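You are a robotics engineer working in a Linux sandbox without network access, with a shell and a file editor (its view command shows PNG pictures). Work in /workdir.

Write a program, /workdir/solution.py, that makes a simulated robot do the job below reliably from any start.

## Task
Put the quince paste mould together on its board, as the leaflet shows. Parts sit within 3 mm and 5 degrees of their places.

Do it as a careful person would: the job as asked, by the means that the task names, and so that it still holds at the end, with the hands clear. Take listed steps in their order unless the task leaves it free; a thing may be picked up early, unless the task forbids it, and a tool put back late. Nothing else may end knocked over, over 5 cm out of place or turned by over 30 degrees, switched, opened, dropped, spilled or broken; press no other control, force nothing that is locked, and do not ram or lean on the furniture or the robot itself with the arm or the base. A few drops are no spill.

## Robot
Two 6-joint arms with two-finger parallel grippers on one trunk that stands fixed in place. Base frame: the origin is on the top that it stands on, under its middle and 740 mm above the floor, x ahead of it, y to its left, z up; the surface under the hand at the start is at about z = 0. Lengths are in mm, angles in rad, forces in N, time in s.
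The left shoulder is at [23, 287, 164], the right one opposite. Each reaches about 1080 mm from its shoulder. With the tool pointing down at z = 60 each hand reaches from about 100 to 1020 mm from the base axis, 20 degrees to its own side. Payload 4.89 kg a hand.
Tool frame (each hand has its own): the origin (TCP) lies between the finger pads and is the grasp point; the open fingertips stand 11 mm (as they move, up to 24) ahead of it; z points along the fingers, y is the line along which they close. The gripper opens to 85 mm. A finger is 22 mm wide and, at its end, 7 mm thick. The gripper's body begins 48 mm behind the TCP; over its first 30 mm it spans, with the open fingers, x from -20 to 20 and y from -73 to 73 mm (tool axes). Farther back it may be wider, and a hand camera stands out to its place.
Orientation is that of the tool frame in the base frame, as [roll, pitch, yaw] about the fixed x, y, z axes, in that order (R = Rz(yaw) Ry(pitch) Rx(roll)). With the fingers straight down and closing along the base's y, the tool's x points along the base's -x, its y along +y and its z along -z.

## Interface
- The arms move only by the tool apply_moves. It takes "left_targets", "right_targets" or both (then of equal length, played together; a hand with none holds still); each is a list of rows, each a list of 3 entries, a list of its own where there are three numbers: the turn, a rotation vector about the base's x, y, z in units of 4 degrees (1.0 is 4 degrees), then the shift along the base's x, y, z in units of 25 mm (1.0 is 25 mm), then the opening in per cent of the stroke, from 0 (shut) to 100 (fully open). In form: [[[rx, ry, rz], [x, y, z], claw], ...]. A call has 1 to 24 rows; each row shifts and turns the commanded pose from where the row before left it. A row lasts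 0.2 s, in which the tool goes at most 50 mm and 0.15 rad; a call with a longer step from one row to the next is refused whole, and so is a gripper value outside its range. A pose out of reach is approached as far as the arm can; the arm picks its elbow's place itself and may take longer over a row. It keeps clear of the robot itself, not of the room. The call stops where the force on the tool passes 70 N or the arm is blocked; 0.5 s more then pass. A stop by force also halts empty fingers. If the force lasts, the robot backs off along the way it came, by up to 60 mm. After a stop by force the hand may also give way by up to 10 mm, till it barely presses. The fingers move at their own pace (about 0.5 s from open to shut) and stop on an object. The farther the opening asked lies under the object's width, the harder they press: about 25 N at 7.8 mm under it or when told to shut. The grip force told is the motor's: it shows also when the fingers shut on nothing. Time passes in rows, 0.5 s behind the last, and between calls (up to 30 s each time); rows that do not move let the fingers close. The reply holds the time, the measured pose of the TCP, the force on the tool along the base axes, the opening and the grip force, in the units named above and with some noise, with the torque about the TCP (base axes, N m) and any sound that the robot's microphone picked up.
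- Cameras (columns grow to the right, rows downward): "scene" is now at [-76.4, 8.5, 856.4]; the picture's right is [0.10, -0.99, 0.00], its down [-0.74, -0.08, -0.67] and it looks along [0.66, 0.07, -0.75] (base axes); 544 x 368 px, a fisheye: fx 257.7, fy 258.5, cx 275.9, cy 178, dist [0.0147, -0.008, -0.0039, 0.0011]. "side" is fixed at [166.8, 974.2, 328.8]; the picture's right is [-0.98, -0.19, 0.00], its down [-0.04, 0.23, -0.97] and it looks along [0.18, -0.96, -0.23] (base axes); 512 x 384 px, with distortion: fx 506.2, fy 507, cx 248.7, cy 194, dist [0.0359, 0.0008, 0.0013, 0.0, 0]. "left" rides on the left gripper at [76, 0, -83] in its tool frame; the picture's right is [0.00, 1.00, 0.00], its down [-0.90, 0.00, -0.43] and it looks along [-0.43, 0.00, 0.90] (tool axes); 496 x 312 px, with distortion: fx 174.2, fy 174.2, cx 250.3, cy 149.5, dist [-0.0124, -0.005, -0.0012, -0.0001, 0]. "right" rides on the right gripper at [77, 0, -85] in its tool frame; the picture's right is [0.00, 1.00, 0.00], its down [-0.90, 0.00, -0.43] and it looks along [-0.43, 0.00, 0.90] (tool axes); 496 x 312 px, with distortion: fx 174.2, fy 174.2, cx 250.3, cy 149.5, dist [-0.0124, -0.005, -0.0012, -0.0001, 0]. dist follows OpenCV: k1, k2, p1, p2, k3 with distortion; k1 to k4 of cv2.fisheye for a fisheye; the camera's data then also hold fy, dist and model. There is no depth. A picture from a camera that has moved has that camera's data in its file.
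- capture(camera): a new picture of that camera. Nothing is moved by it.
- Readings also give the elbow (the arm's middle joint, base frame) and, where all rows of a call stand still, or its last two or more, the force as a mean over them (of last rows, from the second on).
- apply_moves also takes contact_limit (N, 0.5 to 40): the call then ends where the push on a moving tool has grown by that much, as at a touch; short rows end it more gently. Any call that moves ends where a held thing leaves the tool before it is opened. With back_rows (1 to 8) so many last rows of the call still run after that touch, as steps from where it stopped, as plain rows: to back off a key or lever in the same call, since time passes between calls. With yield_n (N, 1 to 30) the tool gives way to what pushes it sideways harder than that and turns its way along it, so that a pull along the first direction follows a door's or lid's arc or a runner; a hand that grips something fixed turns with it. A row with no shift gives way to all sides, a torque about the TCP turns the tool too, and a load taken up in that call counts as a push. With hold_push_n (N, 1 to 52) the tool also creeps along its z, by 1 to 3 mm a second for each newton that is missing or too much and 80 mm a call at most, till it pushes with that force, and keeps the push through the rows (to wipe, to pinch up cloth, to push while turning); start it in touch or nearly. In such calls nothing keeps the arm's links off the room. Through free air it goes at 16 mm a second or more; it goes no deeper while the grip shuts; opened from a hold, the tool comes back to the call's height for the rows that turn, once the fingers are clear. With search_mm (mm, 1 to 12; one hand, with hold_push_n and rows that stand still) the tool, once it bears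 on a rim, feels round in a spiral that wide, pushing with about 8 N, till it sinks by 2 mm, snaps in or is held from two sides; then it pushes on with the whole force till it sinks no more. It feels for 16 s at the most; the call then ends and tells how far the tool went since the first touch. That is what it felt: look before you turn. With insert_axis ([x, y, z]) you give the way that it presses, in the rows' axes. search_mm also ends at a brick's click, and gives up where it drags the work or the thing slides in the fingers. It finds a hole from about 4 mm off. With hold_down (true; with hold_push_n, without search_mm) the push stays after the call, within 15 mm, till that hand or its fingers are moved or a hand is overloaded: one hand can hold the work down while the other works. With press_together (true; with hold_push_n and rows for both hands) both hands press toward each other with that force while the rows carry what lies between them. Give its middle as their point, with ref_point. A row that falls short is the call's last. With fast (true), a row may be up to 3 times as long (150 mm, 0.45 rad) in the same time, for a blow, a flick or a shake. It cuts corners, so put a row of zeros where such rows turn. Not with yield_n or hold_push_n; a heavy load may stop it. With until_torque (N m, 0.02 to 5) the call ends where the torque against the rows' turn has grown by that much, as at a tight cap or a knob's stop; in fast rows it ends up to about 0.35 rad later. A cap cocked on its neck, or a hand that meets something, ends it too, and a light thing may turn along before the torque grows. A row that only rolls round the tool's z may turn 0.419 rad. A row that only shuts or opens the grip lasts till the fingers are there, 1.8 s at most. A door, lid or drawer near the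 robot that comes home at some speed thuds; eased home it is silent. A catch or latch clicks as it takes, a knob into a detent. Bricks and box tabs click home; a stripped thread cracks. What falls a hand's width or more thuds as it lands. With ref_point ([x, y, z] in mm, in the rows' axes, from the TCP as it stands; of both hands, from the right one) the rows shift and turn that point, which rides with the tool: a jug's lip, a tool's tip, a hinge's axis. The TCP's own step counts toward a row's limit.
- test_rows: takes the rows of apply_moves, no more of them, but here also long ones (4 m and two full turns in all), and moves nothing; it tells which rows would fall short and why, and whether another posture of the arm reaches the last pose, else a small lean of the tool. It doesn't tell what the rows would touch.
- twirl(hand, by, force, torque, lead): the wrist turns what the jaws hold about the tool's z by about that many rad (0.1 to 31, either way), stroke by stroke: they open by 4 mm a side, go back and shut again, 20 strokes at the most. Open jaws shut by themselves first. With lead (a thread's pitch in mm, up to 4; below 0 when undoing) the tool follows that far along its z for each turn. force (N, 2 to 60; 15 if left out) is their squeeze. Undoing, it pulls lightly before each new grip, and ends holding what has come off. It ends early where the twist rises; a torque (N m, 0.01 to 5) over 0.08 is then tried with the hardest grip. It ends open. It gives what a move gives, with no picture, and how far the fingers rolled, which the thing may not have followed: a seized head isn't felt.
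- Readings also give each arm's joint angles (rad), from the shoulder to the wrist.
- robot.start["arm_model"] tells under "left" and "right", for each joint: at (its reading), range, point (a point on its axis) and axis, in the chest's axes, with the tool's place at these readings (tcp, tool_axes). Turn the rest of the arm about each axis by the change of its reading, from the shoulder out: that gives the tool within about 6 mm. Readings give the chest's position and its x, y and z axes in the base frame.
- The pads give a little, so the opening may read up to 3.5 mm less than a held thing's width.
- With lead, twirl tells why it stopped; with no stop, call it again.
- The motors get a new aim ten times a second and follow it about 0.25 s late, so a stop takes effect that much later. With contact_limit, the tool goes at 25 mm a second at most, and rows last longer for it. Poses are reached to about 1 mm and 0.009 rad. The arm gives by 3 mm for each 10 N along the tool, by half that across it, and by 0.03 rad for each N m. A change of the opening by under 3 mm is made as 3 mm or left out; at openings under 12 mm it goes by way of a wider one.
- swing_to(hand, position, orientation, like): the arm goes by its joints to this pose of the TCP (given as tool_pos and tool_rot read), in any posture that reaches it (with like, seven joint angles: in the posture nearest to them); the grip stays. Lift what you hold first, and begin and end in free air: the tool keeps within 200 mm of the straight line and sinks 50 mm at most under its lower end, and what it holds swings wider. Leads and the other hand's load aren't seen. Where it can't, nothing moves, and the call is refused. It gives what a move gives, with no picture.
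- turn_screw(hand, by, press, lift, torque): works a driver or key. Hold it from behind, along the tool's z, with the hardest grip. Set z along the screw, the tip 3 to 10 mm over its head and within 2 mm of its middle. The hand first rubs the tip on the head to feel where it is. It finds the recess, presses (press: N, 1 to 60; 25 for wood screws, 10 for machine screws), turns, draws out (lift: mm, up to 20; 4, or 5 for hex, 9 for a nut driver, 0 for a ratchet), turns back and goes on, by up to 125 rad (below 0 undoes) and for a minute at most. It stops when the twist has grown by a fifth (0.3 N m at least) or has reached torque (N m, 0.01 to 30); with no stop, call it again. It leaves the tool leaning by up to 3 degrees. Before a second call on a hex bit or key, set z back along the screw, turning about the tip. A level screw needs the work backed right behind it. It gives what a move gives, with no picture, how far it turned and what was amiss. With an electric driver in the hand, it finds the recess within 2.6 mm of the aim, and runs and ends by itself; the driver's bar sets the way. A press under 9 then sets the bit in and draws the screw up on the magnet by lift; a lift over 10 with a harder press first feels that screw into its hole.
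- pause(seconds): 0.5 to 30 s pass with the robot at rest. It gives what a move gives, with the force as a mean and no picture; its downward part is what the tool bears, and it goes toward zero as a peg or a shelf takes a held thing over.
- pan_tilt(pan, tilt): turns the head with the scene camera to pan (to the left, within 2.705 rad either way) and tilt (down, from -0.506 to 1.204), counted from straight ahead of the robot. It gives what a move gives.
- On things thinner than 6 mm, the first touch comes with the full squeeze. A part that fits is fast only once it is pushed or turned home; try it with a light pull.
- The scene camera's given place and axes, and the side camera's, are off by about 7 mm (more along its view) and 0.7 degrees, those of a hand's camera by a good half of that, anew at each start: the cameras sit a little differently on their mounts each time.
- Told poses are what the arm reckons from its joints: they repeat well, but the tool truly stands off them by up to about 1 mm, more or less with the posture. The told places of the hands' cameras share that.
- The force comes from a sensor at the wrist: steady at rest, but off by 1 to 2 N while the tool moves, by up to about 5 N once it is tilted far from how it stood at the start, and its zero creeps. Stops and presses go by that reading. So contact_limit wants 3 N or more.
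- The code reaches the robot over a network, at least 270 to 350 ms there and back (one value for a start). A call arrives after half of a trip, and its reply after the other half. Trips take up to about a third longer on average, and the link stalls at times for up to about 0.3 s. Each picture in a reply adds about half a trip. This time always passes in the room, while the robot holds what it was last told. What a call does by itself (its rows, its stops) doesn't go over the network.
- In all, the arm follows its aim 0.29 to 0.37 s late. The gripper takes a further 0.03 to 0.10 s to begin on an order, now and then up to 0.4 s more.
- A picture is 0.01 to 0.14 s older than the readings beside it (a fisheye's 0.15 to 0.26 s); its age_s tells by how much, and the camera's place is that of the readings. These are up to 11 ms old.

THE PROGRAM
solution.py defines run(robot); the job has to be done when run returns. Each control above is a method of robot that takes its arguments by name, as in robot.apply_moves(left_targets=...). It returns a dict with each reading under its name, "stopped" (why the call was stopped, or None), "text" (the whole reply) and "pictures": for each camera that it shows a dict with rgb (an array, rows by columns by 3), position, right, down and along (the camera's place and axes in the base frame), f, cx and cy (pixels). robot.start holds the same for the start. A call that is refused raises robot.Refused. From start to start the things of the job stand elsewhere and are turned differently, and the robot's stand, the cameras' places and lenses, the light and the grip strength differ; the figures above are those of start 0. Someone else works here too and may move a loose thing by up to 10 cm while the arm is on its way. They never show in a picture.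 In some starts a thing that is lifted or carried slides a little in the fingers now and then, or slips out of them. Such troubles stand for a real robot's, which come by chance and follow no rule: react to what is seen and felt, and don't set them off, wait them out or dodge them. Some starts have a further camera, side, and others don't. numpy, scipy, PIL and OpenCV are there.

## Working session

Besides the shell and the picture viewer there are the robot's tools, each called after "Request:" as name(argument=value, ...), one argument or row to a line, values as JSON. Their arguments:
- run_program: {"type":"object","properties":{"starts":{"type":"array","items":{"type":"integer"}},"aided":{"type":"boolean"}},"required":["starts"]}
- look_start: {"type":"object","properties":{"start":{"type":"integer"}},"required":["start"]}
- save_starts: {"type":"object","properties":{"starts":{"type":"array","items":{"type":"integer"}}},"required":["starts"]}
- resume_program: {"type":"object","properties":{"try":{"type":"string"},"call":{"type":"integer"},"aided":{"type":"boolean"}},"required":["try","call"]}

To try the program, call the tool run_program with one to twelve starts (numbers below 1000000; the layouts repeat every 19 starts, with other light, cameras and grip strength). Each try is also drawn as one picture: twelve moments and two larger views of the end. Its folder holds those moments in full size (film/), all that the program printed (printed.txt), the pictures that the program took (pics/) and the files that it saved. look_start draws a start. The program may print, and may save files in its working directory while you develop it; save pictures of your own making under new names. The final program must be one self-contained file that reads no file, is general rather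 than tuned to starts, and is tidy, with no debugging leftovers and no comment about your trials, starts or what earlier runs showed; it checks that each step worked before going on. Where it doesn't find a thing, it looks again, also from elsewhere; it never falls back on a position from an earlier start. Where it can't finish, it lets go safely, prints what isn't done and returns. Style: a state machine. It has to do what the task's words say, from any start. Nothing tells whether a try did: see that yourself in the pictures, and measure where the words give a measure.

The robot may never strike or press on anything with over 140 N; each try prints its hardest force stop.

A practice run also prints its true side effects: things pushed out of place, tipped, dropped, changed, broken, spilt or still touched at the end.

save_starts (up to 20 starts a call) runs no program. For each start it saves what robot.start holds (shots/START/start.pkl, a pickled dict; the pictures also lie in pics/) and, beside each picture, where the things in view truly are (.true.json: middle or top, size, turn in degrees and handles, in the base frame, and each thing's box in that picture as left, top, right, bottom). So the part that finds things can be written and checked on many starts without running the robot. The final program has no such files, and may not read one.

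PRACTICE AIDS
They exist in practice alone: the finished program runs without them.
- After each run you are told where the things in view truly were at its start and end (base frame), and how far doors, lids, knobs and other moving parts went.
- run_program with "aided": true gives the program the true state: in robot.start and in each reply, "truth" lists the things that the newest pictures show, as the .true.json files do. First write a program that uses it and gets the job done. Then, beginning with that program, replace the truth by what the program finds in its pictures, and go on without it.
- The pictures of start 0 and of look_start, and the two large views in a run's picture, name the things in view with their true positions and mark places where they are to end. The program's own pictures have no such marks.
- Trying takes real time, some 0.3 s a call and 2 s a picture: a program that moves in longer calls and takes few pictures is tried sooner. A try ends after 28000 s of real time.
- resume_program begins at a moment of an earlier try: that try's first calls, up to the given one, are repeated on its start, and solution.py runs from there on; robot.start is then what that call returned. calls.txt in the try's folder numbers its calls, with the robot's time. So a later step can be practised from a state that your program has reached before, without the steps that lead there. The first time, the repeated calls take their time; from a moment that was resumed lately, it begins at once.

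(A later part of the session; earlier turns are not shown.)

```bash
cd /workdir/dev; cat m0_head.py m1_geom.py m2_parts.py
```

```text
"""Puts the quince paste mould together: two sides, three walls, two tie bars and the lid.

The head camera finds the things; the hand cameras measure them by fitting their shapes to the
pictures. A state machine takes the parts to the board one by one and checks each in its place.
Lengths are in mm, angles in rad, forces in N; poses are 4 x 4 matrices in the base frame.
"""
import contextlib
import enum
import functools
import itertools
from dataclasses import dataclass
from typing import NamedTuple

import cv2
import numpy as np
from scipy.spatial import cKDTree
from scipy.spatial.transform import Rotation


class Hitch(Exception):
    """A step did not go as planned."""


class NoWay(Hitch):
    """A hand cannot get to where it is wanted; nothing has moved."""


class Stuck(Hitch):
    """The part does not come up."""


class Slipped(Hitch):
    """The part has left the fingers."""


# ---------------------------------------------------------------- geometry

def wrap(angle):
    return (angle + np.pi) % (2 * np.pi) - np.pi


def turn(vector):
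    return Rotation.from_rotvec(vector).as_matrix()


def turn_of(matrix):
    return Rotation.from_matrix(matrix).as_rotvec()


def frame(position=(0, 0, 0), rotation=None):
    pose = np.eye(4)
    pose[:3, 3] = position
    if rotation is not None:
        pose[:3, :3] = rotation
    return pose


def upright(x, y, z, yaw):
    return frame((x, y, z), turn([0, 0, yaw]))


def yaw_of(pose):
    return np.arctan2(pose[1, 0], pose[0, 0])


def apply(pose, points):
    return points @ pose[:3, :3].T + pose[:3, 3]


def raised(pose, by):
    return frame((0, 0, by)) @ pose


def at_height(pose, z):
    return raised(pose, z - pose[2, 3])


def gap_between(a, b):
    """Distance and angle from one pose to another."""
    return (np.linalg.norm(a[:3, 3] - b[:3, 3]),
            np.linalg.norm(turn_of(a[:3, :3].T @ b[:3, :3])))


inverse = np.linalg.inv
HALF_TURN = upright(0, 0, 0, np.pi)
FINGERS_DOWN = frame(rotation=np.diag([-1.0, 1.0, -1.0]))


# ---------------------------------------------------------------- the kit

TABLE, PALE, RED, DARK, PAPER, OTHER = range(6)


def block(material, x, y, z, rounding=1.0):
    """A box as a row: low corner, high corner, rounding of the edges along x, y and z, material.
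    A single number stands for a span centred on zero."""
    spans = [(-span / 2, span / 2) if np.isscalar(span) else span for span in (x, y, z)]
    return np.r_[np.min(spans, axis=1), np.max(spans, axis=1), np.ones(3) * rounding, material]


def pair(middle, width):
    return [(sign * middle - width / 2, sign * middle + width / 2) for sign in (1, -1)]


class Shape:
    """A union of rounded boxes, with sample points on its edges and cells on its faces."""

    def __init__(self, boxes):
        self.boxes = np.array(boxes)
        self.low, self.high = self.boxes[:, :3], self.boxes[:, 3:6]
        self.middle = (self.low.min(0) + self.high.max(0)) / 2
        self.size = self.high.max(0) - self.low.min(0)
        self.corners = self.middle + self.size * list(itertools.product((-0.5, 0.5), repeat=3))
        self.edges = self.sample_edges()
        self.cells, self.normals, self.areas, self.materials = self.sample_faces()
        self.centres = self.cells.mean(1)

    def distance(self, points):
        beyond = np.maximum(self.low - points[..., None, :], points[..., None, :] - self.high)
        return (np.linalg.norm(np.maximum(beyond, 0), axis=-1) + np.minimum(beyond.max(-1), 0)).min(-1)

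    def sample_edges(self):
        """Rows of: point, direction, the normals of both faces, rounding, length, material."""
        axes, rows = np.eye(3), []
        for box, k, i, j in itertools.product(self.boxes, range(3), (1, -1), (1, -1)):
            middle, half = (box[:3] + box[3:6]) / 2, (box[3:6] - box[:3]) / 2
            along, a, b = axes[k], i * axes[k - 2], j * axes[k - 1]
            spacing = np.clip(half[k] / 4, 1.5, 6)
            count = int((2 * half[k] - 1.5) / spacing)
            steps = (np.arange(count) - (count - 1) / 2) * spacing
            points = middle + (a + b) * half + steps[:, None] * along
            free = np.min([self.distance(points + 0.2 * way) for way in (a + b, a - b, b - a)], axis=0) > 0
            rows += [[*point, *along, *a, *b, box[6 + k], spacing, box[9]] for point in points[free]]
        return np.array(rows)

    def sample_faces(self, count=260):
        """The cells' corners, normals, areas and materials."""
        axes, rows = np.eye(3), []
        spacing = np.sqrt(2 * self.size @ np.roll(self.size, 1) / count)
        for box, k, sign in itertools.product(self.boxes, range(3), (1, -1)):
            middle, size, normal = (box[:3] + box[3:6]) / 2, box[3:6] - box[:3], sign * axes[k]
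            counts = np.where(axes[k], 1, np.maximum(np.round(size / spacing), 1)).astype(int)
            grid = np.array(list(itertools.product(*[(np.arange(n) + 0.5) / n - 0.5 for n in counts])))
            points = middle + (grid + normal / 2) * size
            a, b = axes[[k - 1, k - 2]] * size / counts / 2
            rows += [(point + [a + b, a - b, -a - b, b - a], normal, 4 * a.sum() * b.sum(), int(box[9]))
                     for point in points[self.distance(points + 0.2 * normal) > 0]]
        return map(np.array, zip(*rows))

    def blocks(self, points, eye):
        """Which of the points the shape hides from the eye."""
        ray = eye - points
        ray = np.where(np.abs(ray) < 1e-9, 1e-9, ray)[:, None]
        a, b = (self.low - points[:, None]) / ray, (self.high - points[:, None]) / ray
        enter, leave = np.minimum(a, b).max(-1), np.maximum(a, b).min(-1)
        return ((enter < leave) & (leave > 0) & (enter < 1)).any(-1)


# Each origin lies under the middle, x runs along the length, z is up. A side's grooves face -y.
BOXES = dict(
    board=[block(PALE, 300, 136, (0, 20), 6), block(PALE, 260.5, 67.6, (20, 28), 0.3),
           *[block(PALE, 260.5, y, (20, 34), (2.8, 0, 0)) for y in pair(55.75, 16.2)],
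           *[block(PALE, x, 128, (20, 34), (0, 2.8, 0)) for x in pair(137.95, 15.4)]],
    side=[block(RED, 260, 12, (0, 8), 0), block(RED, 209.4, (-1.1, 6), (8, 70), (0, 1.2, 0)),
          *[block(RED, x, (-6, -1.1), (8, 70), (0, 2.7, 0.6)) for x in pair(40, 71.4) + pair(94.5, 20.4)],
          *[block(RED, x, 12, (8, 58), 0) for x in pair(112, 14.6)],
          *[block(RED, x, 12, (8, 70), (0, 1.2, 0)) for x in pair(124.65, 10.7)]],
    wall=[block(PALE, 80, 8, (0, 61), (2.2, 2.2, 1))],
    bar=[block(DARK, 127.6, 13.8, (12, 42), 0.6),
         *[block(DARK, x, 13.8, (0, 12), 0.6) for x in [69] + pair(55.9, 15.8)]],
    lid=[block(PALE, 175.8, 94.8, (6, 14), 0.4), block(RED, 56, 16, (14, 38), 1.5),
         *[block(PALE, x, 69, (0, 6)) for x in pair(40, 69)]],
    long_rack=[block(PALE, 200, 104, (0, 12)),
               *[block(PALE, 200, y, (12, 26)) for y in [50] + pair(45.5, 13)]],
    short_rack=[block(PALE, 70, 140, (0, 12)),
                *[block(PALE, 70, y, (12, 26)) for y in pair(25, 40) + pair(62.5, 15)]],
    leaflet=[block(PAPER, 420, 4, (0, 297))])
LEAFLET_LEAN = frame((0, 0, 4), turn([np.radians(-30), 0, 0]))
LEAFLET_PROP = 150


class Seat(NamedTuple):
    """Where a part stands in a rack or in the mould."""
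    kind: str
    x: float
    y: float
    z: float
    quarter_turns: int = 0

    @property
    def pose(self):
        return upright(self.x, self.y, self.z, self.quarter_turns * np.pi / 2)


RACK_SEATS = dict(long_rack=(Seat('side', 0, 32, 12), Seat('side', 0, -32, 12, 2)),
                  short_rack=tuple(Seat('wall', 0, y, 12) for y in (-50, 0, 50)))
STEPS = (Seat('side', 0, 41.5, 20), Seat('side', 0, -41.5, 20, 2),
         *[Seat('wall', x, 0, 28, 1) for x in (0, 80, -80)],
         *[Seat('bar', x, 0, 66, 1) for x in (112, -112)],
         Seat('lid', 0, 0, 84))
SEATS = dict(RACK_SEATS, board=STEPS)
PARTS = {seat.kind for seat in STEPS}


@functools.lru_cache(maxsize=None)
def shape_of(kind, load=()):
    boxes = list(BOXES[kind])
    for seat in load:
        for box in BOXES[seat.kind]:
            ends = apply(seat.pose, box[:6].reshape(2, 3))
            boxes.append(block(box[9], *ends.T, np.abs(seat.pose[:3, :3]) @ box[6:9]))
    return Shape(boxes)


@dataclass(eq=False)
class Thing:
    """Something on the table, with the seats in it that are taken."""
    kind: str
    pose: np.ndarray
    load: tuple = ()

    @property
    def shape(self):
        return shape_of(self.kind, self.load)

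    @property
    def middle(self):
        return apply(self.pose, self.shape.middle)

    def distance(self, points):
        """How far the points are from the thing; exact only near it."""
        local = apply(inverse(self.pose), points)
        if self.kind == 'leaflet':
            local[..., 1] -= np.clip(local[..., 1], 0, LEAFLET_PROP)
        distance = (np.abs(local - self.shape.middle) - self.shape.size / 2).max(-1)
        near = distance < 25
        distance[near] = self.shape.distance(local[near])
        return distance
```

```bash
cd /workdir/dev; cat m3_vision.py
```

```text
# ---------------------------------------------------------------- seeing

def finger_tips(opening):
    """How far the fingertips stand ahead of the TCP."""
    return np.sqrt(57.15 ** 2 - (opening / 2 - 5.1) ** 2) - 32.7


def nudged(pose, step):
    """A pose shifted and turned by six numbers in its own axes."""
    return pose @ frame(step[:3], turn(step[3:]))


# For each material: mean, spread and correlations of log(R/G), log(B/G) and log(G) over the table's.
COLOURS = [((0.015, -0.010, 0.00), (0.052, 0.044, 0.22), (-0.48, 0.10, -0.36)),
           ((0.541, -0.726, -0.11), (0.074, 0.082, 0.44), (-0.69, -0.64, 0.44)),
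           ((0.773, -0.632, -0.56), (0.087, 0.106, 0.42), (-0.68, -0.52, 0.45)),
           ((0.600, -0.404, -0.97), (0.080, 0.087, 0.40), (-0.70, -0.10, -0.29)),
           ((0.294, -0.345, 0.53), (0.040, 0.040, 0.25), (-0.10, 0.00, -0.08))]


def match_materials(rgb, usable):
    """How well each pixel fits each material, from 0 to 1."""
    logs = np.log(cv2.GaussianBlur(rgb, (0, 0), 0.7) + 6)
    blue = usable & (logs[..., 2] > np.maximum(logs[..., 0] + 0.25, logs[..., 1])) & (rgb[..., 2] > 44)
    if blue.sum() < 200:
        raise Hitch('the picture shows no table')
    features = (logs - np.median(logs[blue], axis=0)) @ [[1, 0, 0], [-1, -1, 1], [0, 1, 0]]
    glare = (rgb[..., 0] > 245) & (rgb[..., 1] > 205) & (features[..., 1] < -0.5)
    features[glare] = COLOURS[PALE][0]
    densities = []
    for mean, spread, (a, b, c) in COLOURS:
        covariance = np.array([[1, a, b], [a, 1, c], [b, c, 1]]) * np.outer(spread, spread)
        distance = ((features - mean) @ inverse(covariance) * (features - mean)).sum(-1)
        densities.append(np.exp(-distance / 2) / np.sqrt(np.linalg.det(covariance)))
    chances = np.dstack(densities + [np.full(usable.shape, 0.5)])
    chances /= chances.sum(-1, keepdims=True)
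    chances[..., [RED, DARK]] += 0.5 * chances[..., [DARK, RED]]
    return chances.astype(np.float32)


class View:
    """A picture with its camera."""

    def __init__(self, picture, mount=np.eye(4), tool=None, opening=None):
        self.rgb = picture['rgb'].astype(np.float32)
        self.lens = {key: picture.get(key) for key in ('f', 'fy', 'cx', 'cy', 'dist', 'model')}
        axes = np.array([picture['right'], picture['down'], picture['along']]).T
        self.told = frame(picture['position'], Rotation.from_matrix(axes).as_matrix())
        self.pose = self.told @ mount
        self.open = np.pad(np.ones(np.array(self.rgb.shape[:2]) - 6, np.uint8), 3)
        if tool is not None:
            self.mask_hand(tool, opening)
        self.matches = match_materials(self.rgb, self.open > 0)

    @property
    def eye(self):
        return self.pose[:3, 3]

    def project(self, points, pose=None):
        pose = self.pose if pose is None else pose
        local = (points - pose[:3, 3]) @ pose[:3, :3]
        depth = np.maximum(local[..., 2], 1.0)
        x, y = local[..., 0] / depth, local[..., 1] / depth
        lens, r2 = self.lens, x * x + y * y
        if lens['model'] == 'fisheye':
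            radius = np.sqrt(r2) + 1e-9
            angle = np.arctan(radius)
            scale = angle * np.polyval([*lens['dist'][::-1], 1], angle ** 2) / radius
            x, y = x * scale, y * scale
        else:
            k1, k2, p1, p2, k3 = lens['dist']
            scale = np.polyval([k3, k2, k1, 1], np.minimum(r2, 3.5))
            x, y = (x * scale + 2 * p1 * x * y + p2 * (r2 + 2 * x * x),
                    y * scale + 2 * p2 * x * y + p1 * (r2 + 2 * y * y))
        return np.stack([lens['f'] * x + lens['cx'], lens['fy'] * y + lens['cy']], -1) - 0.5

    def paint(self, canvas, corners, value, margin=0):
        """Fills the outline of a convex body."""
        outline = cv2.convexHull(np.clip(self.project(corners) * 8, -1e5, 1e5).astype(np.int32))
        cv2.fillConvexPoly(canvas, outline, value, shift=3)
        if margin:
            cv2.polylines(canvas, [outline], True, value, 2 * margin, shift=3)

    def mask_hand(self, tool, opening):
        half, tips = opening / 2, finger_tips(opening)
        pieces = [(11, [(half, tips), (half + 7, tips), (half + 13, tips - 7), (half + 13, tips - 40), (half, tips - 40)]),
                  (19, [(half + 2, tips - 41), (half + 13, tips - 41), (18, -72), (5, -72)]),
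                  (14, [(half + 8, tips - 42), (half + 33, tips - 46), (72, tips - 85), (30, -72)]),
                  (12, [(0, -49), (28, -49), (42, -75), (0, -75)])]
        for (depth, outline), sign in itertools.product(pieces, (1, -1)):
            corners = np.array([(x, sign * y, z) for y, z in outline for x in (-depth, depth)])
            self.paint(self.open, apply(tool, corners), 0, margin=3)

    @staticmethod
    def sample(image, pixels, method=cv2.INTER_LINEAR):
        flat = pixels.reshape(len(pixels), -1, 2).astype(np.float32)
        return cv2.remap(image, flat, None, method).reshape(pixels.shape[:-1] + image.shape[2:])

    def shows(self, points, things):
        """Which of the points are in the picture, hidden neither by the hand nor by the things."""
        shown = self.sample(self.open, self.project(points), cv2.INTER_NEAREST) > 0
        for thing in things:
            into = inverse(thing.pose)
            shown[shown] = ~thing.shape.blocks(apply(into, points[shown]), apply(into, self.eye))
        return shown

    def render(self, things, table=None):
        """What material each pixel should show, and how far away."""
        cells = np.vstack([apply(thing.pose, thing.shape.cells) for thing in things] + [np.empty((0, 4, 3))])
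        materials = np.concatenate([thing.shape.materials for thing in things] + [[TABLE, OTHER]])
        depths = np.linalg.norm(cells.mean(1) - self.eye, axis=1)
        outlines = np.clip(self.project(cells) * 8, -1e5, 1e5).astype(np.int32)
        index = np.full(self.open.shape, -1, np.int32)
        if table is not None:
            self.paint(index, table[self.faces(table)], -2)
        order = np.argsort(-depths)
        for cell in order[self.faces(cells[order]).all(1)]:
            cv2.fillConvexPoly(index, outlines[cell], int(cell), shift=3)
        return materials[index], np.r_[depths, np.inf, np.inf][index]

    def faces(self, points):
        return (points - self.eye) @ self.pose[:3, 2] > 15

    def matches_of(self, materials):
        return np.take_along_axis(self.matches, materials[..., None], -1)[..., 0]

    def outline(self, thing, others):
        """The thing's visible edges: points in its own frame, normals in the picture, weights, materials."""
        edges = thing.shape.edges
        corner, along, a, b, rounding = np.split(edges[:, :13], (3, 6, 9, 12), axis=1)
        ray = apply(inverse(thing.pose), self.eye) - corner
        across = np.cross(along, ray)
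        across /= np.linalg.norm(across, axis=1, keepdims=True)
        facing = np.stack([(a * ray).sum(1), (b * ray).sum(1)]) / np.linalg.norm(ray, axis=1)
        rim = (facing.max(0) > 0) & (facing.min(0) < 0.02)
        crease = facing.min(0) > 0.2
        across *= np.sign((across * (a + b)).sum(1, keepdims=True))
        points = corner + rounding * (np.where(rim[:, None], across, (a + b) / np.sqrt(2)) - a - b)
        ahead = self.project(apply(thing.pose, points + along)) - self.project(apply(thing.pose, points))
        out = self.project(apply(thing.pose, points + across)) - self.project(apply(thing.pose, points))
        normals = ahead[:, ::-1] * (1, -1)
        stretch = np.linalg.norm(ahead, axis=1) + 1e-9
        normals *= (np.sign((normals * out).sum(1)) / stretch)[:, None]
        weights = np.minimum(stretch * edges[:, 13] / 3, 1) * np.where(rim, 1, 0.1)
        keep = (rim | crease) & self.shows(apply(thing.pose, corner + 0.3 * (a + b)), [thing, *others])
        return points[keep], normals[keep], weights[keep], edges[keep, 14].astype(int)

    def find_edges(self, pixels, normals, reach):
        """The nearest strong edge along each normal: its offset in pixels and its strength."""
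        offsets = np.arange(-reach - 1.5, reach + 1.6, 0.5)
        tangents = normals[:, ::-1] * (1, -1)
        grid = (pixels[:, None, None] + offsets[:, None, None] * normals[:, None, None]
                + np.array([-1.5, 0, 1.5])[:, None] * tangents[:, None, None])
        profile = self.sample(self.rgb, grid, cv2.INTER_CUBIC).mean(2)
        slope = np.linalg.norm(profile[:, 3:] - profile[:, :-3], axis=-1)
        places = offsets[:-3] + 0.75
        left, middle, right = slope[:, :-2], slope[:, 1:-1], slope[:, 2:]
        merit = middle * ((middle >= left) & (middle > right)) * np.exp(-(places[1:-1] / reach) ** 2)
        rows, best = np.arange(len(pixels)), merit.argmax(1)
        left, middle, right = left[rows, best], middle[rows, best], right[rows, best]
        offset = places[1:-1][best] + 0.25 * (right - left) / np.maximum(2 * middle - left - right, 1e-6)
        brightness = np.linalg.norm(profile[rows, best + 2], axis=-1) + 30
        return offset, np.where(merit[rows, best] > 0, middle / brightness, 0)

    def find_borders(self, pixels, normals, reach, materials, things):
        """The same for edges that should have another material beyond them: coarser, but surer."""
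        offsets, rows = np.arange(-reach - 2, reach + 2.1), np.arange(len(pixels))
        grid = pixels[:, None] + offsets[:, None] * normals[:, None]
        beyond = self.sample(self.render(things)[0].astype(np.uint8), pixels + 2 * normals, cv2.INTER_NEAREST)
        profile = self.sample(self.matches, grid)[rows, :, materials] - 0.35
        sums = np.cumsum(profile * self.sample(self.open, grid, cv2.INTER_NEAREST), axis=1)
        best = sums.argmax(1)
        step = sums[rows, best] - np.maximum(sums[rows, np.maximum(best - 3, 0)], sums[:, -1])
        return offsets[best] + 0.5, step / 3 * (beyond != materials)


# How many pixels away an edge is looked for, round by round.
NEAR = (4, 3, 2, 1.5)
FAR = (14, 9, 6, 3, 2, 1.5)


def align(thing, views, others, spread, reaches, pivot=None, mount_spread=(0,) * 6):
    """Moves a thing, and with mount_spread the camera on its mount, till its edges lie on those
    in the pictures. Spreads tell how far the pose may be off along and about the pivot's axes."""
    pivot = frame(thing.middle) if pivot is None else pivot
    spread = np.concatenate([spread, mount_spread])
    free = np.flatnonzero(spread)
    start, cameras = inverse(pivot) @ thing.pose, [view.pose for view in views]
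    state = np.zeros(12)

    def pixels_of(view, camera, points, state):
        return view.project(apply(nudged(pivot, state[:6]) @ start, points), nudged(camera, state[6:]))

    for reach in reaches:
        slopes, offsets, strengths = [], [], []
        for view, camera in zip(views, cameras):
            points, normals, weights, materials = view.outline(thing, others)
            if len(points):
                pixels = pixels_of(view, camera, points, state)
                offset, strength = (view.find_edges(pixels, normals, reach) if reach < 5 else
                                    view.find_borders(pixels, normals, reach, materials, [thing, *others]))
                moved = [pixels_of(view, camera, points, state + 1e-3 * spread * (np.arange(12) == k)) for k in free]
                slopes.append(((np.array(moved) - pixels) * normals).sum(-1).T * 1e3)
                offsets.append(offset)
                strengths.append(np.clip(strength / 0.25, 0, 1) ** 2 * weights)
        if not slopes:
            return
        slopes, offsets, strengths = np.vstack(slopes), np.concatenate(offsets), np.concatenate(strengths)
        step = np.zeros(len(free))
        for scale in (reach, reach / 2, reach / 3, reach / 4):
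            weights = strengths / (1 + ((offsets - slopes @ step) / scale) ** 2)
            step = np.linalg.solve(slopes.T @ (slopes * weights[:, None]) + np.eye(len(free)),
                                   slopes.T @ (weights * offsets) - state[free] / spread[free])
        state[free] += step * spread[free]
        thing.pose = nudged(pivot, state[:6]) @ start
        for view, camera in zip(views, cameras):
            view.pose = nudged(camera, state[6:])


class Clues:
    """What the known things leave unexplained in a picture."""

    def __init__(self, view, known, table):
        self.view, self.known = view, known
        self.materials, self.depths = view.render(known, table)
        explained = np.zeros(view.open.shape, np.float32)
        for material in np.unique(self.materials):
            region = cv2.dilate((self.materials == material).astype(np.uint8), np.ones((3, 3)))
            explained = np.maximum(explained, region * (1 if material >= PAPER else view.matches[..., material]))
        self.gains = (view.matches - np.maximum(explained, 0.3)[..., None]) * view.open[..., None]

    def gain_at(self, points, materials):
        """How much better the picture is explained with these materials at these points."""
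        view = self.view
        columns, rows = np.moveaxis(view.project(points) + 0.5, -1, 0)
        rows = np.clip(rows, 0, view.open.shape[0] - 1).astype(int)
        columns = np.clip(columns, 0, view.open.shape[1] - 1).astype(int)
        in_front = np.linalg.norm(points - view.eye, axis=-1) < self.depths[rows, columns] + 10
        return self.gains[rows, columns, materials] * (in_front & (points[..., 2] > -3))

    def score(self, shape, poses):
        rotations, shifts = poses[:, :3, :3], poses[:, :3, 3]
        eyes = np.einsum('nij,ni->nj', rotations, self.view.eye - shifts)
        facing = eyes @ shape.normals.T - (shape.centres * shape.normals).sum(1)
        pose, cell = np.nonzero(facing > 0)
        points = np.einsum('nij,nj->ni', rotations[pose], shape.centres[cell]) + shifts[pose]
        sizes = shape.areas[cell] * facing[pose, cell] / np.linalg.norm(points - self.view.eye, axis=1)
        return np.bincount(pose, sizes * self.gain_at(points, shape.materials[cell]), len(poses))

    def tally(self, thing):
        """Pixels that the thing explains, pixels that it changes, outline found, outline in view."""
        view = self.view
        materials, depths = view.render([thing])
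        changed = ((depths < self.depths + 3) & (materials != self.materials) & (self.materials < PAPER)
                   & (view.open > 0))
        gained = (view.matches_of(materials) - view.matches_of(self.materials))[changed].sum()
        points, normals, weights, _ = view.outline(thing, self.known)
        if not len(points):
            return gained, changed.sum(), 0, 0
        offsets, strengths = view.find_edges(view.project(apply(thing.pose, points)), normals, 2)
        hits = np.clip(strengths / 0.05 - 0.5, 0, 1) * np.exp(-(offsets / 1.2) ** 4)
        return gained, changed.sum(), 3 * weights @ hits, 3 * weights.sum()


class Support(NamedTuple):
    """How far colours and edges bear a pose out, each up to 1, and both together in pixels."""
    colours: float
    edges: float
    merit: float
    extent: float

    @property
    def total(self):
        return self.colours + self.edges

    @property
    def good(self):
        return self.extent > 50 and self.total > 1

    @property
    def sure(self):
        return self.extent > 50 and self.total > 1.55


class Search:
    """Looks for one thing in some pictures, with the other things taken as known."""

    def __init__(self, thing, views, known, table):
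        self.thing, self.views, self.known = thing, views, known
        self.clues = [Clues(view, known, table) for view in views]
        self.random = np.random.default_rng(0)

    def support(self):
        middle = self.thing.middle[None]
        if self.thing.kind in PARTS and any(other.distance(middle)[0] < 1 for other in self.known):
            return Support(0, 0, -np.inf, np.inf)
        gained, changed, found, length = np.sum([clue.tally(self.thing) for clue in self.clues], axis=0)
        return Support((gained + 20) / (changed + 50), found / (length + 10), gained + 6 * (found - length / 2), length)

    def score(self, poses):
        return sum(clue.score(self.thing.shape, poses) for clue in self.clues)

    def posed(self, middles, rotations):
        poses = np.tile(np.eye(4), (len(middles), 1, 1))
        poses[:, :3, :3], poses[:, :3, 3] = rotations, middles - rotations @ self.thing.shape.middle
        return poses

    def seeds(self, points, rotation, count=1200):
        """Poses, turned at random about the upright, at those points that look like the thing."""
        promise = sum(np.max([clue.gain_at(points, material) for material in set(self.thing.shape.materials)],
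                             axis=0) for clue in self.clues)
        weights = np.maximum(promise, 0) ** 2 + 1e-6
        yaws = self.random.uniform(-np.pi, np.pi, (count, 1))
        return self.posed(self.random.choice(points, count, p=weights / weights.sum()),
                          turn(yaws * (0, 0, 1)) @ rotation)

    def climb(self, poses, spread, budget=500):
        """Improves the best of the poses by random steps that get smaller; returns a few, best first."""
        scores = self.score(poses)
        for scale in np.geomspace(1, 0.08, 10):
            poses = poses[np.argsort(-scores)[:max(int(budget * scale / 6), 4)]]
            brood = budget // len(poses)
            parents = np.repeat(poses, brood, axis=0)
            steps = self.random.normal(size=(len(parents), 6)) * spread * scale
            steps[::brood] = 0
            middles = parents[:, :3, :3] @ self.thing.shape.middle + parents[:, :3, 3]
            children = self.posed(middles + steps[:, :3], turn(steps[:, 3:]) @ parents[:, :3, :3])
            scores = self.score(children).reshape(-1, brood)
            poses = children[np.arange(len(poses)) * brood + scores.argmax(1)]
            scores = scores.max(1)
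        return poses[np.argsort(-scores)]

    def sweep(self, spots):
        """The likeliest pose of the thing, standing as it does, among spots on the table."""
        seeds = self.seeds(spots + (0, 0, self.thing.middle[2]), self.thing.pose[:3, :3])
        return self.climb(seeds, (14, 14, 0, 0, 0, 0.25))[0]

    def settle(self, poses, spread, reaches=NEAR, pivot=None):
        """Aligns the thing from each of the poses and leaves it at the best; returns its support."""
        results = []
        for self.thing.pose in poses:
            align(self.thing, self.views, self.known, spread, reaches, pivot)
            results.append((self.support(), self.thing.pose))
        support, self.thing.pose = max(results, key=lambda result: result[0].merit)
        return support

    def anywhere_near(self, spots):
        """Finds a part however it lies: on one of its faces on the table, or on other things."""
        shape, poses = self.thing.shape, []
        for rotation in rests_of(self.thing.kind):
            height = np.abs(rotation[2]) @ shape.size / 2
            poses.append(self.climb(self.seeds(spots + (0, 0, height), rotation), (14, 14, 0, 0, 0, 0.25))[0])
        points = np.vstack([spots + (0, 0, z) for z in range(5, 140, 10)])
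        for rotation in rests_of(self.thing.kind):
            poses += list(self.climb(self.seeds(points, rotation, 2500), (10, 10, 10, 0.3, 0.3, 0.3), 1000)[:2])
        return poses


def rests_of(kind):
    """Upright, on a face and on an end."""
    rests = [np.eye(3), turn([np.pi / 2, 0, 0]), turn([0, np.pi / 2, 0])]
    return rests[:3 if kind == 'wall' else 2]


def levelled(thing):
    """The pose of a thing that seems to rest flat, set exactly level."""
    up = thing.pose[2, :3]
    axis = np.abs(up).argmax()
    tilt = np.cross(thing.pose[:3, axis] * np.sign(up[axis]), (0, 0, 1))
    if np.linalg.norm(tilt) > 0.02:
        return thing.pose
    pivot = frame(thing.middle)
    pose = pivot @ frame(rotation=turn(tilt)) @ inverse(pivot) @ thing.pose
    bottom = apply(pose, thing.shape.corners)[:, 2].min()
    return raised(pose, -bottom) if bottom < 3 else pose


def find_table(view):
    """Spots all over the table top."""
    grid = np.mgrid[-400:1100:10.0, -900:900:10.0, 0:1].reshape(3, 150, 180).transpose(1, 2, 0)
    blue = view.sample(view.matches[..., TABLE] * view.open, view.project(grid)) > 0.5
    xs, ys = np.flatnonzero(blue.sum(1) > 30), np.flatnonzero(blue.sum(0) > 30)
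    if not len(xs) or not len(ys):
        raise Hitch('the table is not in view')
    return grid[xs[0]:xs[-1] + 1, ys[0]:ys[-1] + 1].reshape(-1, 3)
```

```bash
cd /workdir/dev; cat m4_arm.py m5_plan.py
```

```text
# ---------------------------------------------------------------- the arms

class Link:
    """Calls the robot and keeps its newest readings."""

    def __init__(self, robot):
        self.robot = robot
        self.readings = dict(robot.start)

    def call(self, name, **arguments):
        try:
            reply = getattr(self.robot, name)(**arguments)
        except self.robot.Refused as refusal:
            raise Hitch(f'{name} was refused: {refusal}') from None
        self.readings.update(reply)
        return reply

    def picture(self, camera):
        return self.call('capture', camera=camera)['pictures'][camera]


class Arm:
    STROKE = 85.0
    MAX_ROWS = 24
    MAX_ROW_TURN = 0.145
    MAX_TWIST = np.radians(160)
    REACH = (175, 900)

    def __init__(self, link, name):
        self.link, self.name = link, name
        self.side = 1 if name == 'left' else -1
        model = link.readings['arm_model'][name]
        self.base = np.array(model['point'][0][:2])
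        self.offset = abs((np.array(model['tcp']) - model['point'][0]) @ model['axis'][1])
        self.ready_pose = self.from_polar(0, 220, 520, 0)
        self.park_pose = self.from_polar(-self.side * np.radians(65), 200, 700, 0)
        self.opening = self.STROKE
        self.mount = np.eye(4)
        self.calibrated = False
        self.held_width = None
        self.hold = None

    def reading(self, name):
        return self.link.readings[f'{self.name}_{name}']

    @property
    def pose(self):
        rotation = Rotation.from_euler('xyz', self.reading('tool_rot'))
        return frame(self.reading('tool_pos'), rotation.as_matrix())

    @property
    def height(self):
        return self.reading('tool_pos')[2]

    @property
    def parked(self):
        return gap_between(self.pose, self.park_pose)[0] < 10

    def view(self):
        picture = self.link.picture(self.name)
        self.check_hold()
        return View(picture, self.mount, self.pose, self.reading('width'))

    def polar(self, pose):
        """A pose as the arm's heading, its reach, the height and the wrist's twist."""
        x, y = pose[:2, 3] - self.base
        distance = max(np.hypot(x, y), self.offset + 1)
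        heading = wrap(np.arctan2(y, x) + self.side * np.arcsin(self.offset / distance))
        (xx, xy), (yx, yy) = (pose @ FINGERS_DOWN)[:2, :2]
        return np.array([heading, np.sqrt(distance ** 2 - self.offset ** 2), pose[2, 3],
                         wrap(np.arctan2(yx - xy, xx + yy) - heading)])

    def from_polar(self, heading, reach, z, twist):
        return (upright(*self.base, z, heading) @ upright(reach, -self.side * self.offset, 0, twist)
                @ FINGERS_DOWN)

    def in_range(self, pose):
        _, reach, _, twist = self.polar(pose)
        return self.REACH[0] < reach < self.REACH[1] and abs(twist) < self.MAX_TWIST

    def arc(self, *corners):
        """Poses past the corners that swing round the arm's base and never wind the wrist up."""
        path = []
        for start, end in zip(corners, corners[1:]):
            a, b = self.polar(start), self.polar(end)
            lean_a = turn_of((inverse(self.from_polar(*a)) @ start)[:3, :3])
            lean_b = turn_of((inverse(self.from_polar(*b)) @ end)[:3, :3])
            heading, reach, z, twist = b - a
            length = np.linalg.norm([heading * (max(a[1], b[1]) + 50), reach, z])
            angle = abs(heading + twist) + np.linalg.norm(lean_b - lean_a)
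            count = int(np.ceil(max(length / 36, angle / 0.14) - 1e-3))
            path += [self.from_polar(*(a + (b - a) * share))
                     @ frame(rotation=turn(lean_a + (lean_b - lean_a) * share))
                     for share in np.linspace(0, 1, count + 1)[1:]]
        return path[:-1] + [corners[-1]]

    def row(self, start, end, share=1.0):
        rotation = np.degrees(turn_of(end[:3, :3] @ start[:3, :3].T)) / 4
        shift = (end[:3, 3] - start[:3, 3]) / 25
        return [(rotation * share).tolist(), (shift * share).tolist(), 100 * self.opening / self.STROKE]

    def check_hold(self, stopped=None):
        if self.held_width is not None and (self.reading('width') < self.held_width - 3
                                            or 'left the tool' in (stopped or '')):
            self.held_width = None
            raise Slipped(f'the {self.name} hand has lost its part')

    def send(self, rows, **options):
        """Plays rows and returns why they were stopped, or None."""
        for first in range(0, len(rows), self.MAX_ROWS):
            targets = {f'{self.name}_targets': rows[first:first + self.MAX_ROWS]}
            stopped = self.link.call('apply_moves', **targets, **options)['stopped']
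            self.check_hold(stopped)
            if stopped:
                return stopped
        return None

    def stay(self, rows=1, **options):
        return self.send([self.row(self.pose, self.pose)] * rows, **options)

    def play(self, path, step=45, **options):
        rows = []
        for start, end in zip([self.pose] + path, path):
            distance, angle = gap_between(start, end)
            count = int(np.ceil(max(distance / step, angle / self.MAX_ROW_TURN, 1)))
            rows += [self.row(start, end, 1 / count)] * count
        return self.send(rows, **options)

    def go(self, path, step=45):
        """Moves through free air and makes sure that the hand has arrived."""
        for way in (path, path[-1:]):
            stopped = self.play(way, step)
            distance, angle = gap_between(self.pose, path[-1])
            if not stopped and distance < 2 and angle < 0.03:
                return
            if stopped or distance > 20 or angle > 0.2:
                break
        raise Hitch(stopped or f'the {self.name} hand fell short')

    def feel(self, goal, force, step=5):
        """Moves slowly to the goal; tells whether something was touched on the way."""
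        return self.play([goal], step, contact_limit=force) is not None

    def press_down(self, force, **options):
        self.stay(3, hold_push_n=force, insert_axis=[0, 0, -1], **options)

    def open(self, opening):
        self.held_width = self.hold = None
        self.opening = min(opening, self.STROKE)
        self.stay()

    def shut_on(self, width, excess=2.5):
        self.open(0)
        if not -4 < self.reading('width') - width < excess:
            self.open(width + 14)
            raise Hitch(f'the {self.name} hand has missed its part')
        self.held_width = min(self.reading('width'), width)

    def reaches(self, path):
        picks = np.unique(np.linspace(0, len(path) - 1, self.MAX_ROWS).round().astype(int))
        poses = [self.pose] + [path[pick] for pick in picks]
        rows = [self.row(a, b) for a, b in zip(poses, poses[1:])]
        try:
            return 'every row is in reach' in self.link.call('test_rows', **{f'{self.name}_targets': rows})['text']
        except Hitch:
            return False


# ---------------------------------------------------------------- keeping clear

def shell(sections, spacing):
    """Points on a body given by its cross-sections: (z, x from, x to, y from, y to)."""
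    sections, points = np.array(sections, float), []
    for a, b in zip(sections, sections[1:]):
        for z, x0, x1, y0, y1 in np.linspace(a, b, int(np.abs(b - a).max() / spacing) + 2):
            points += [(x, y, z) for x in np.linspace(x0, x1, int((x1 - x0) / spacing) + 2) for y in (y0, y1)]
            points += [(x, y, z) for y in np.linspace(y0, y1, int((y1 - y0) / spacing) + 2) for x in (x0, x1)]
    return np.array(points)


@functools.lru_cache(maxsize=None)
def hand_shell(opening):
    """Points on the fingers, the gripper, its camera and the wrist, in the tool's frame."""
    half, tips = opening / 2, finger_tips(opening)
    flare = np.interp(opening, (0, 35, 85), (64, 70, 77))
    pad = shell([(tips, -11, 11, half, half + 7), (tips - 6, -11, 11, half, half + 14),
                 (tips - 39, -11, 11, half, half + 14)], 5)
    links = shell([(tips - 40, -19, 19, half, half + 14), (tips - 45, -19, 19, half, half + 33),
                   (tips - 89, -20, 20, 0, flare), (tips - 101, -20, 20, 0, flare)], 9)
    finger = np.vstack([pad, links])
    return np.vstack([finger, finger * (1, -1, 1),
                      shell([(-80, -58, 102, -24, 24), (-170, -58, 102, -40, 40)], 16),
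                      shell([(-170, -45, 45, -45, 45), (-290, -45, 45, -45, 45)], 24)])


def part_shell(kind, hold):
    shape = shape_of(kind)
    return apply(hold, np.vstack([shape.centres, shape.edges[:, :3]]))


def loaded_shell(kind, hold, width):
    return np.vstack([hand_shell(round(width)), part_shell(kind, hold)])


class Room:
    """Tells how far a hand and its load stay from the table, the things and the robot's own body."""
    POST_RADIUS = 60
    BASE_RADIUS, BASE_TOP = 76, 240
    SHOULDER_RADIUS, SHOULDER_OFFSET, SHOULDER_HEIGHT = 80, 138, 164
    MARGINS = ((20, 4), (12, 5), (10, None))  # The clearance wanted, and of how many of the ways.

    def __init__(self, arm, other, things, other_parks=False):
        self.arm, self.other, self.things = arm, other, things
        self.other_pose, self.other_hand = other.park_pose, None
        if not (other_parks or other.parked):
            self.other_pose = other.pose
            self.other_hand = cKDTree(apply(other.pose, hand_shell(round(other.reading('width')))))

    def gaps(self, path, points):
        """The clearance at each pose of a path."""
        poses = np.array(path)
        cloud = points @ poses[:, :3, :3].transpose(0, 2, 1) + poses[:, None, :3, 3]
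        gaps = [thing.distance(cloud) for thing in self.things]
        gaps += [cloud[..., 2] + 2, np.linalg.norm(cloud[..., :2], axis=-1) - self.POST_RADIUS]
        if self.other_hand:
            gaps.append(self.other_hand.query(cloud, distance_upper_bound=25)[0] - 3)
        for arm, tools in ((self.arm, path), (self.other, [self.other_pose])):
            gaps.append(np.maximum(np.linalg.norm(cloud[..., :2] - arm.base, axis=-1) - self.BASE_RADIUS,
                                   cloud[..., 2] - self.BASE_TOP))
            shoulders = [apply(upright(*arm.base, self.SHOULDER_HEIGHT, arm.polar(tool)[0]),
                               np.array([[0, -arm.side * self.SHOULDER_OFFSET, 0]])) for tool in tools]
            gaps.append(np.linalg.norm(cloud - shoulders, axis=-1) - self.SHOULDER_RADIUS)
        return np.min([gap.min(1) for gap in gaps], axis=0)

    def ways(self, start, goal):
        """Paths from start to goal: the straight one, then higher ones and detours."""
        arm = self.arm
        yield arm.arc(start, goal)
        a, b = arm.polar(start), arm.polar(goal)
        low = max(a[2], b[2])
        levels = sorted({low, low + 30, low + 60, max(low + 100, 230), max(low + 100, 400)})
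        for level in levels:
            yield arm.arc(start, at_height(start, level), at_height(goal, level), goal)
        for level, heading, reach, twists in itertools.product(
                levels, ((a[0] + b[0]) / 2, a[0], b[0]), (300, 200, 450), ((a[3], b[3]), (b[3], b[3]), (a[3], a[3]))):
            detour = [arm.from_polar(heading, reach, level, twist) for twist in twists]
            yield arm.arc(start, raised(start, min(level - a[2], 100)), *detour,
                          raised(goal, min(level - b[2], 100)), goal)

    def route(self, goal, points, margin=2, lead=()):
        """The lead, then the first way on to the goal that is clear and that the arm can follow."""
        arm = self.arm
        lead = list(lead) or (arm.arc(arm.pose, arm.ready_pose) if arm.parked else [])
        ends = (lead[-1] if lead else arm.pose, goal)
        end_gaps = self.gaps(ends, points)
        if arm.in_range(goal) and end_gaps[1] > margin:
            clear = (path for wanted, count in self.MARGINS for path in itertools.islice(self.ways(*ends), count)
                     if self.is_clear(path, points, wanted, zip(ends, end_gaps)))
            for path in itertools.islice(clear, 8):
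                if arm.reaches(lead + path):
                    return lead + path
        raise NoWay(f'the {arm.name} hand has no clear way')

    def is_clear(self, path, points, wanted, ends):
        """Near its ends a path may be as tight as they are."""
        places = np.array(path)[:, :3, 3]
        needed = np.min([gap - 1.5 + np.linalg.norm(places - end[:3, 3], axis=1) / 6 for end, gap in ends],
                        axis=0).clip(max=wanted)
        return all((self.gaps(path, points[::stride]) >= needed).all() for stride in (9, 1))


# ---------------------------------------------------------------- grips

GRIP_DEPTH = dict(side=34, wall=31, bar=22, lid=20)
LID_HOLDS = [BOXES['lid'][1], block(PALE, (5.5, 74.5), 94.8, (0, 14)), BOXES['lid'][2]]


class Grip(NamedTuple):
    """A way to hold a part: the tool's pose in the part's frame."""
    tool: np.ndarray
    width: float
    depth: float
    from_top: bool
    cost: float

    @property
    def opening(self):
        return min(round(self.width) + 14, 85)

    def backed(self, tool):
        """Where the fingers are clear of the part."""
        return tool @ frame((0, 0, -self.depth - 14))


@functools.lru_cache(maxsize=None)
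def grips_on(kind):
    """Grips across each span that fits between the fingers, from all round the part. The lid is
    held by its handle, its edge or a plug."""
    axes, grips = np.eye(3), []
    holds = [Shape([box]) for box in LID_HOLDS] if kind == 'lid' else [shape_of(kind)]
    for shape, across, entry, way, flip in itertools.product(holds, range(3), range(3), (1, -1), (1, -1)):
        from_top = shape is holds[0] and (across, entry, way) == (1, 2, -1)
        width = shape.size[across]
        if across == entry or width > 81:
            continue
        along = 3 - across - entry
        y, z = flip * axes[across], way * axes[entry]
        depth = min(GRIP_DEPTH[kind], shape.size[entry] - 2.2)
        for slide, pitch, shallow in itertools.product(
                (0, 12, -12, 25, -25, 50, -50, 75, -75), (0, 20, -20, 40, -40), (0, 1)):
            if abs(slide) > shape.size[along] / 2 - 12 or (shallow and depth < 10):
                continue
            reach = depth * (1 - 0.4 * shallow) - 11 * abs(np.sin(np.radians(pitch)))
            tips = shape.middle + slide * axes[along] + z * (reach - shape.size[entry] / 2)
            tool = (frame(tips, np.c_[np.cross(y, z), y, z]) @ frame(rotation=turn([0, np.radians(pitch), 0]))
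                    @ frame((0, 0, -finger_tips(width))))
            cost = abs(slide) / 20 + abs(pitch) / 10 + 2 * shallow + (width > 75) * 3
            grips.append(Grip(tool, width, depth / np.cos(np.radians(pitch)), from_top, cost))
    return sorted(grips, key=lambda grip: grip.cost)


def hands_fit(first, second):
    """Whether a second hand can take the part while the first holds it."""
    if np.linalg.norm(first.tool[:3, 2] - second.tool[:3, 2]) < 1:
        return False
    holding = cKDTree(apply(first.tool, np.vstack([hand_shell(round(first.width)), hand_shell(first.opening)])))
    taking = apply(second.tool, hand_shell(second.opening))
    return holding.query(taking, distance_upper_bound=10)[0].min() > 8


def symmetries(kind):
    """The turns about its middle that leave a part looking the same."""
    return box_turns(kind)[:dict(side=1, wall=4).get(kind, 2)]


def box_turns(kind):
    middle = frame(shape_of(kind).middle)
    return [middle @ np.diag([*signs, 1]) @ inverse(middle)
            for signs in ((1, 1, 1), (-1, -1, 1), (1, -1, -1), (-1, 1, -1))]
```

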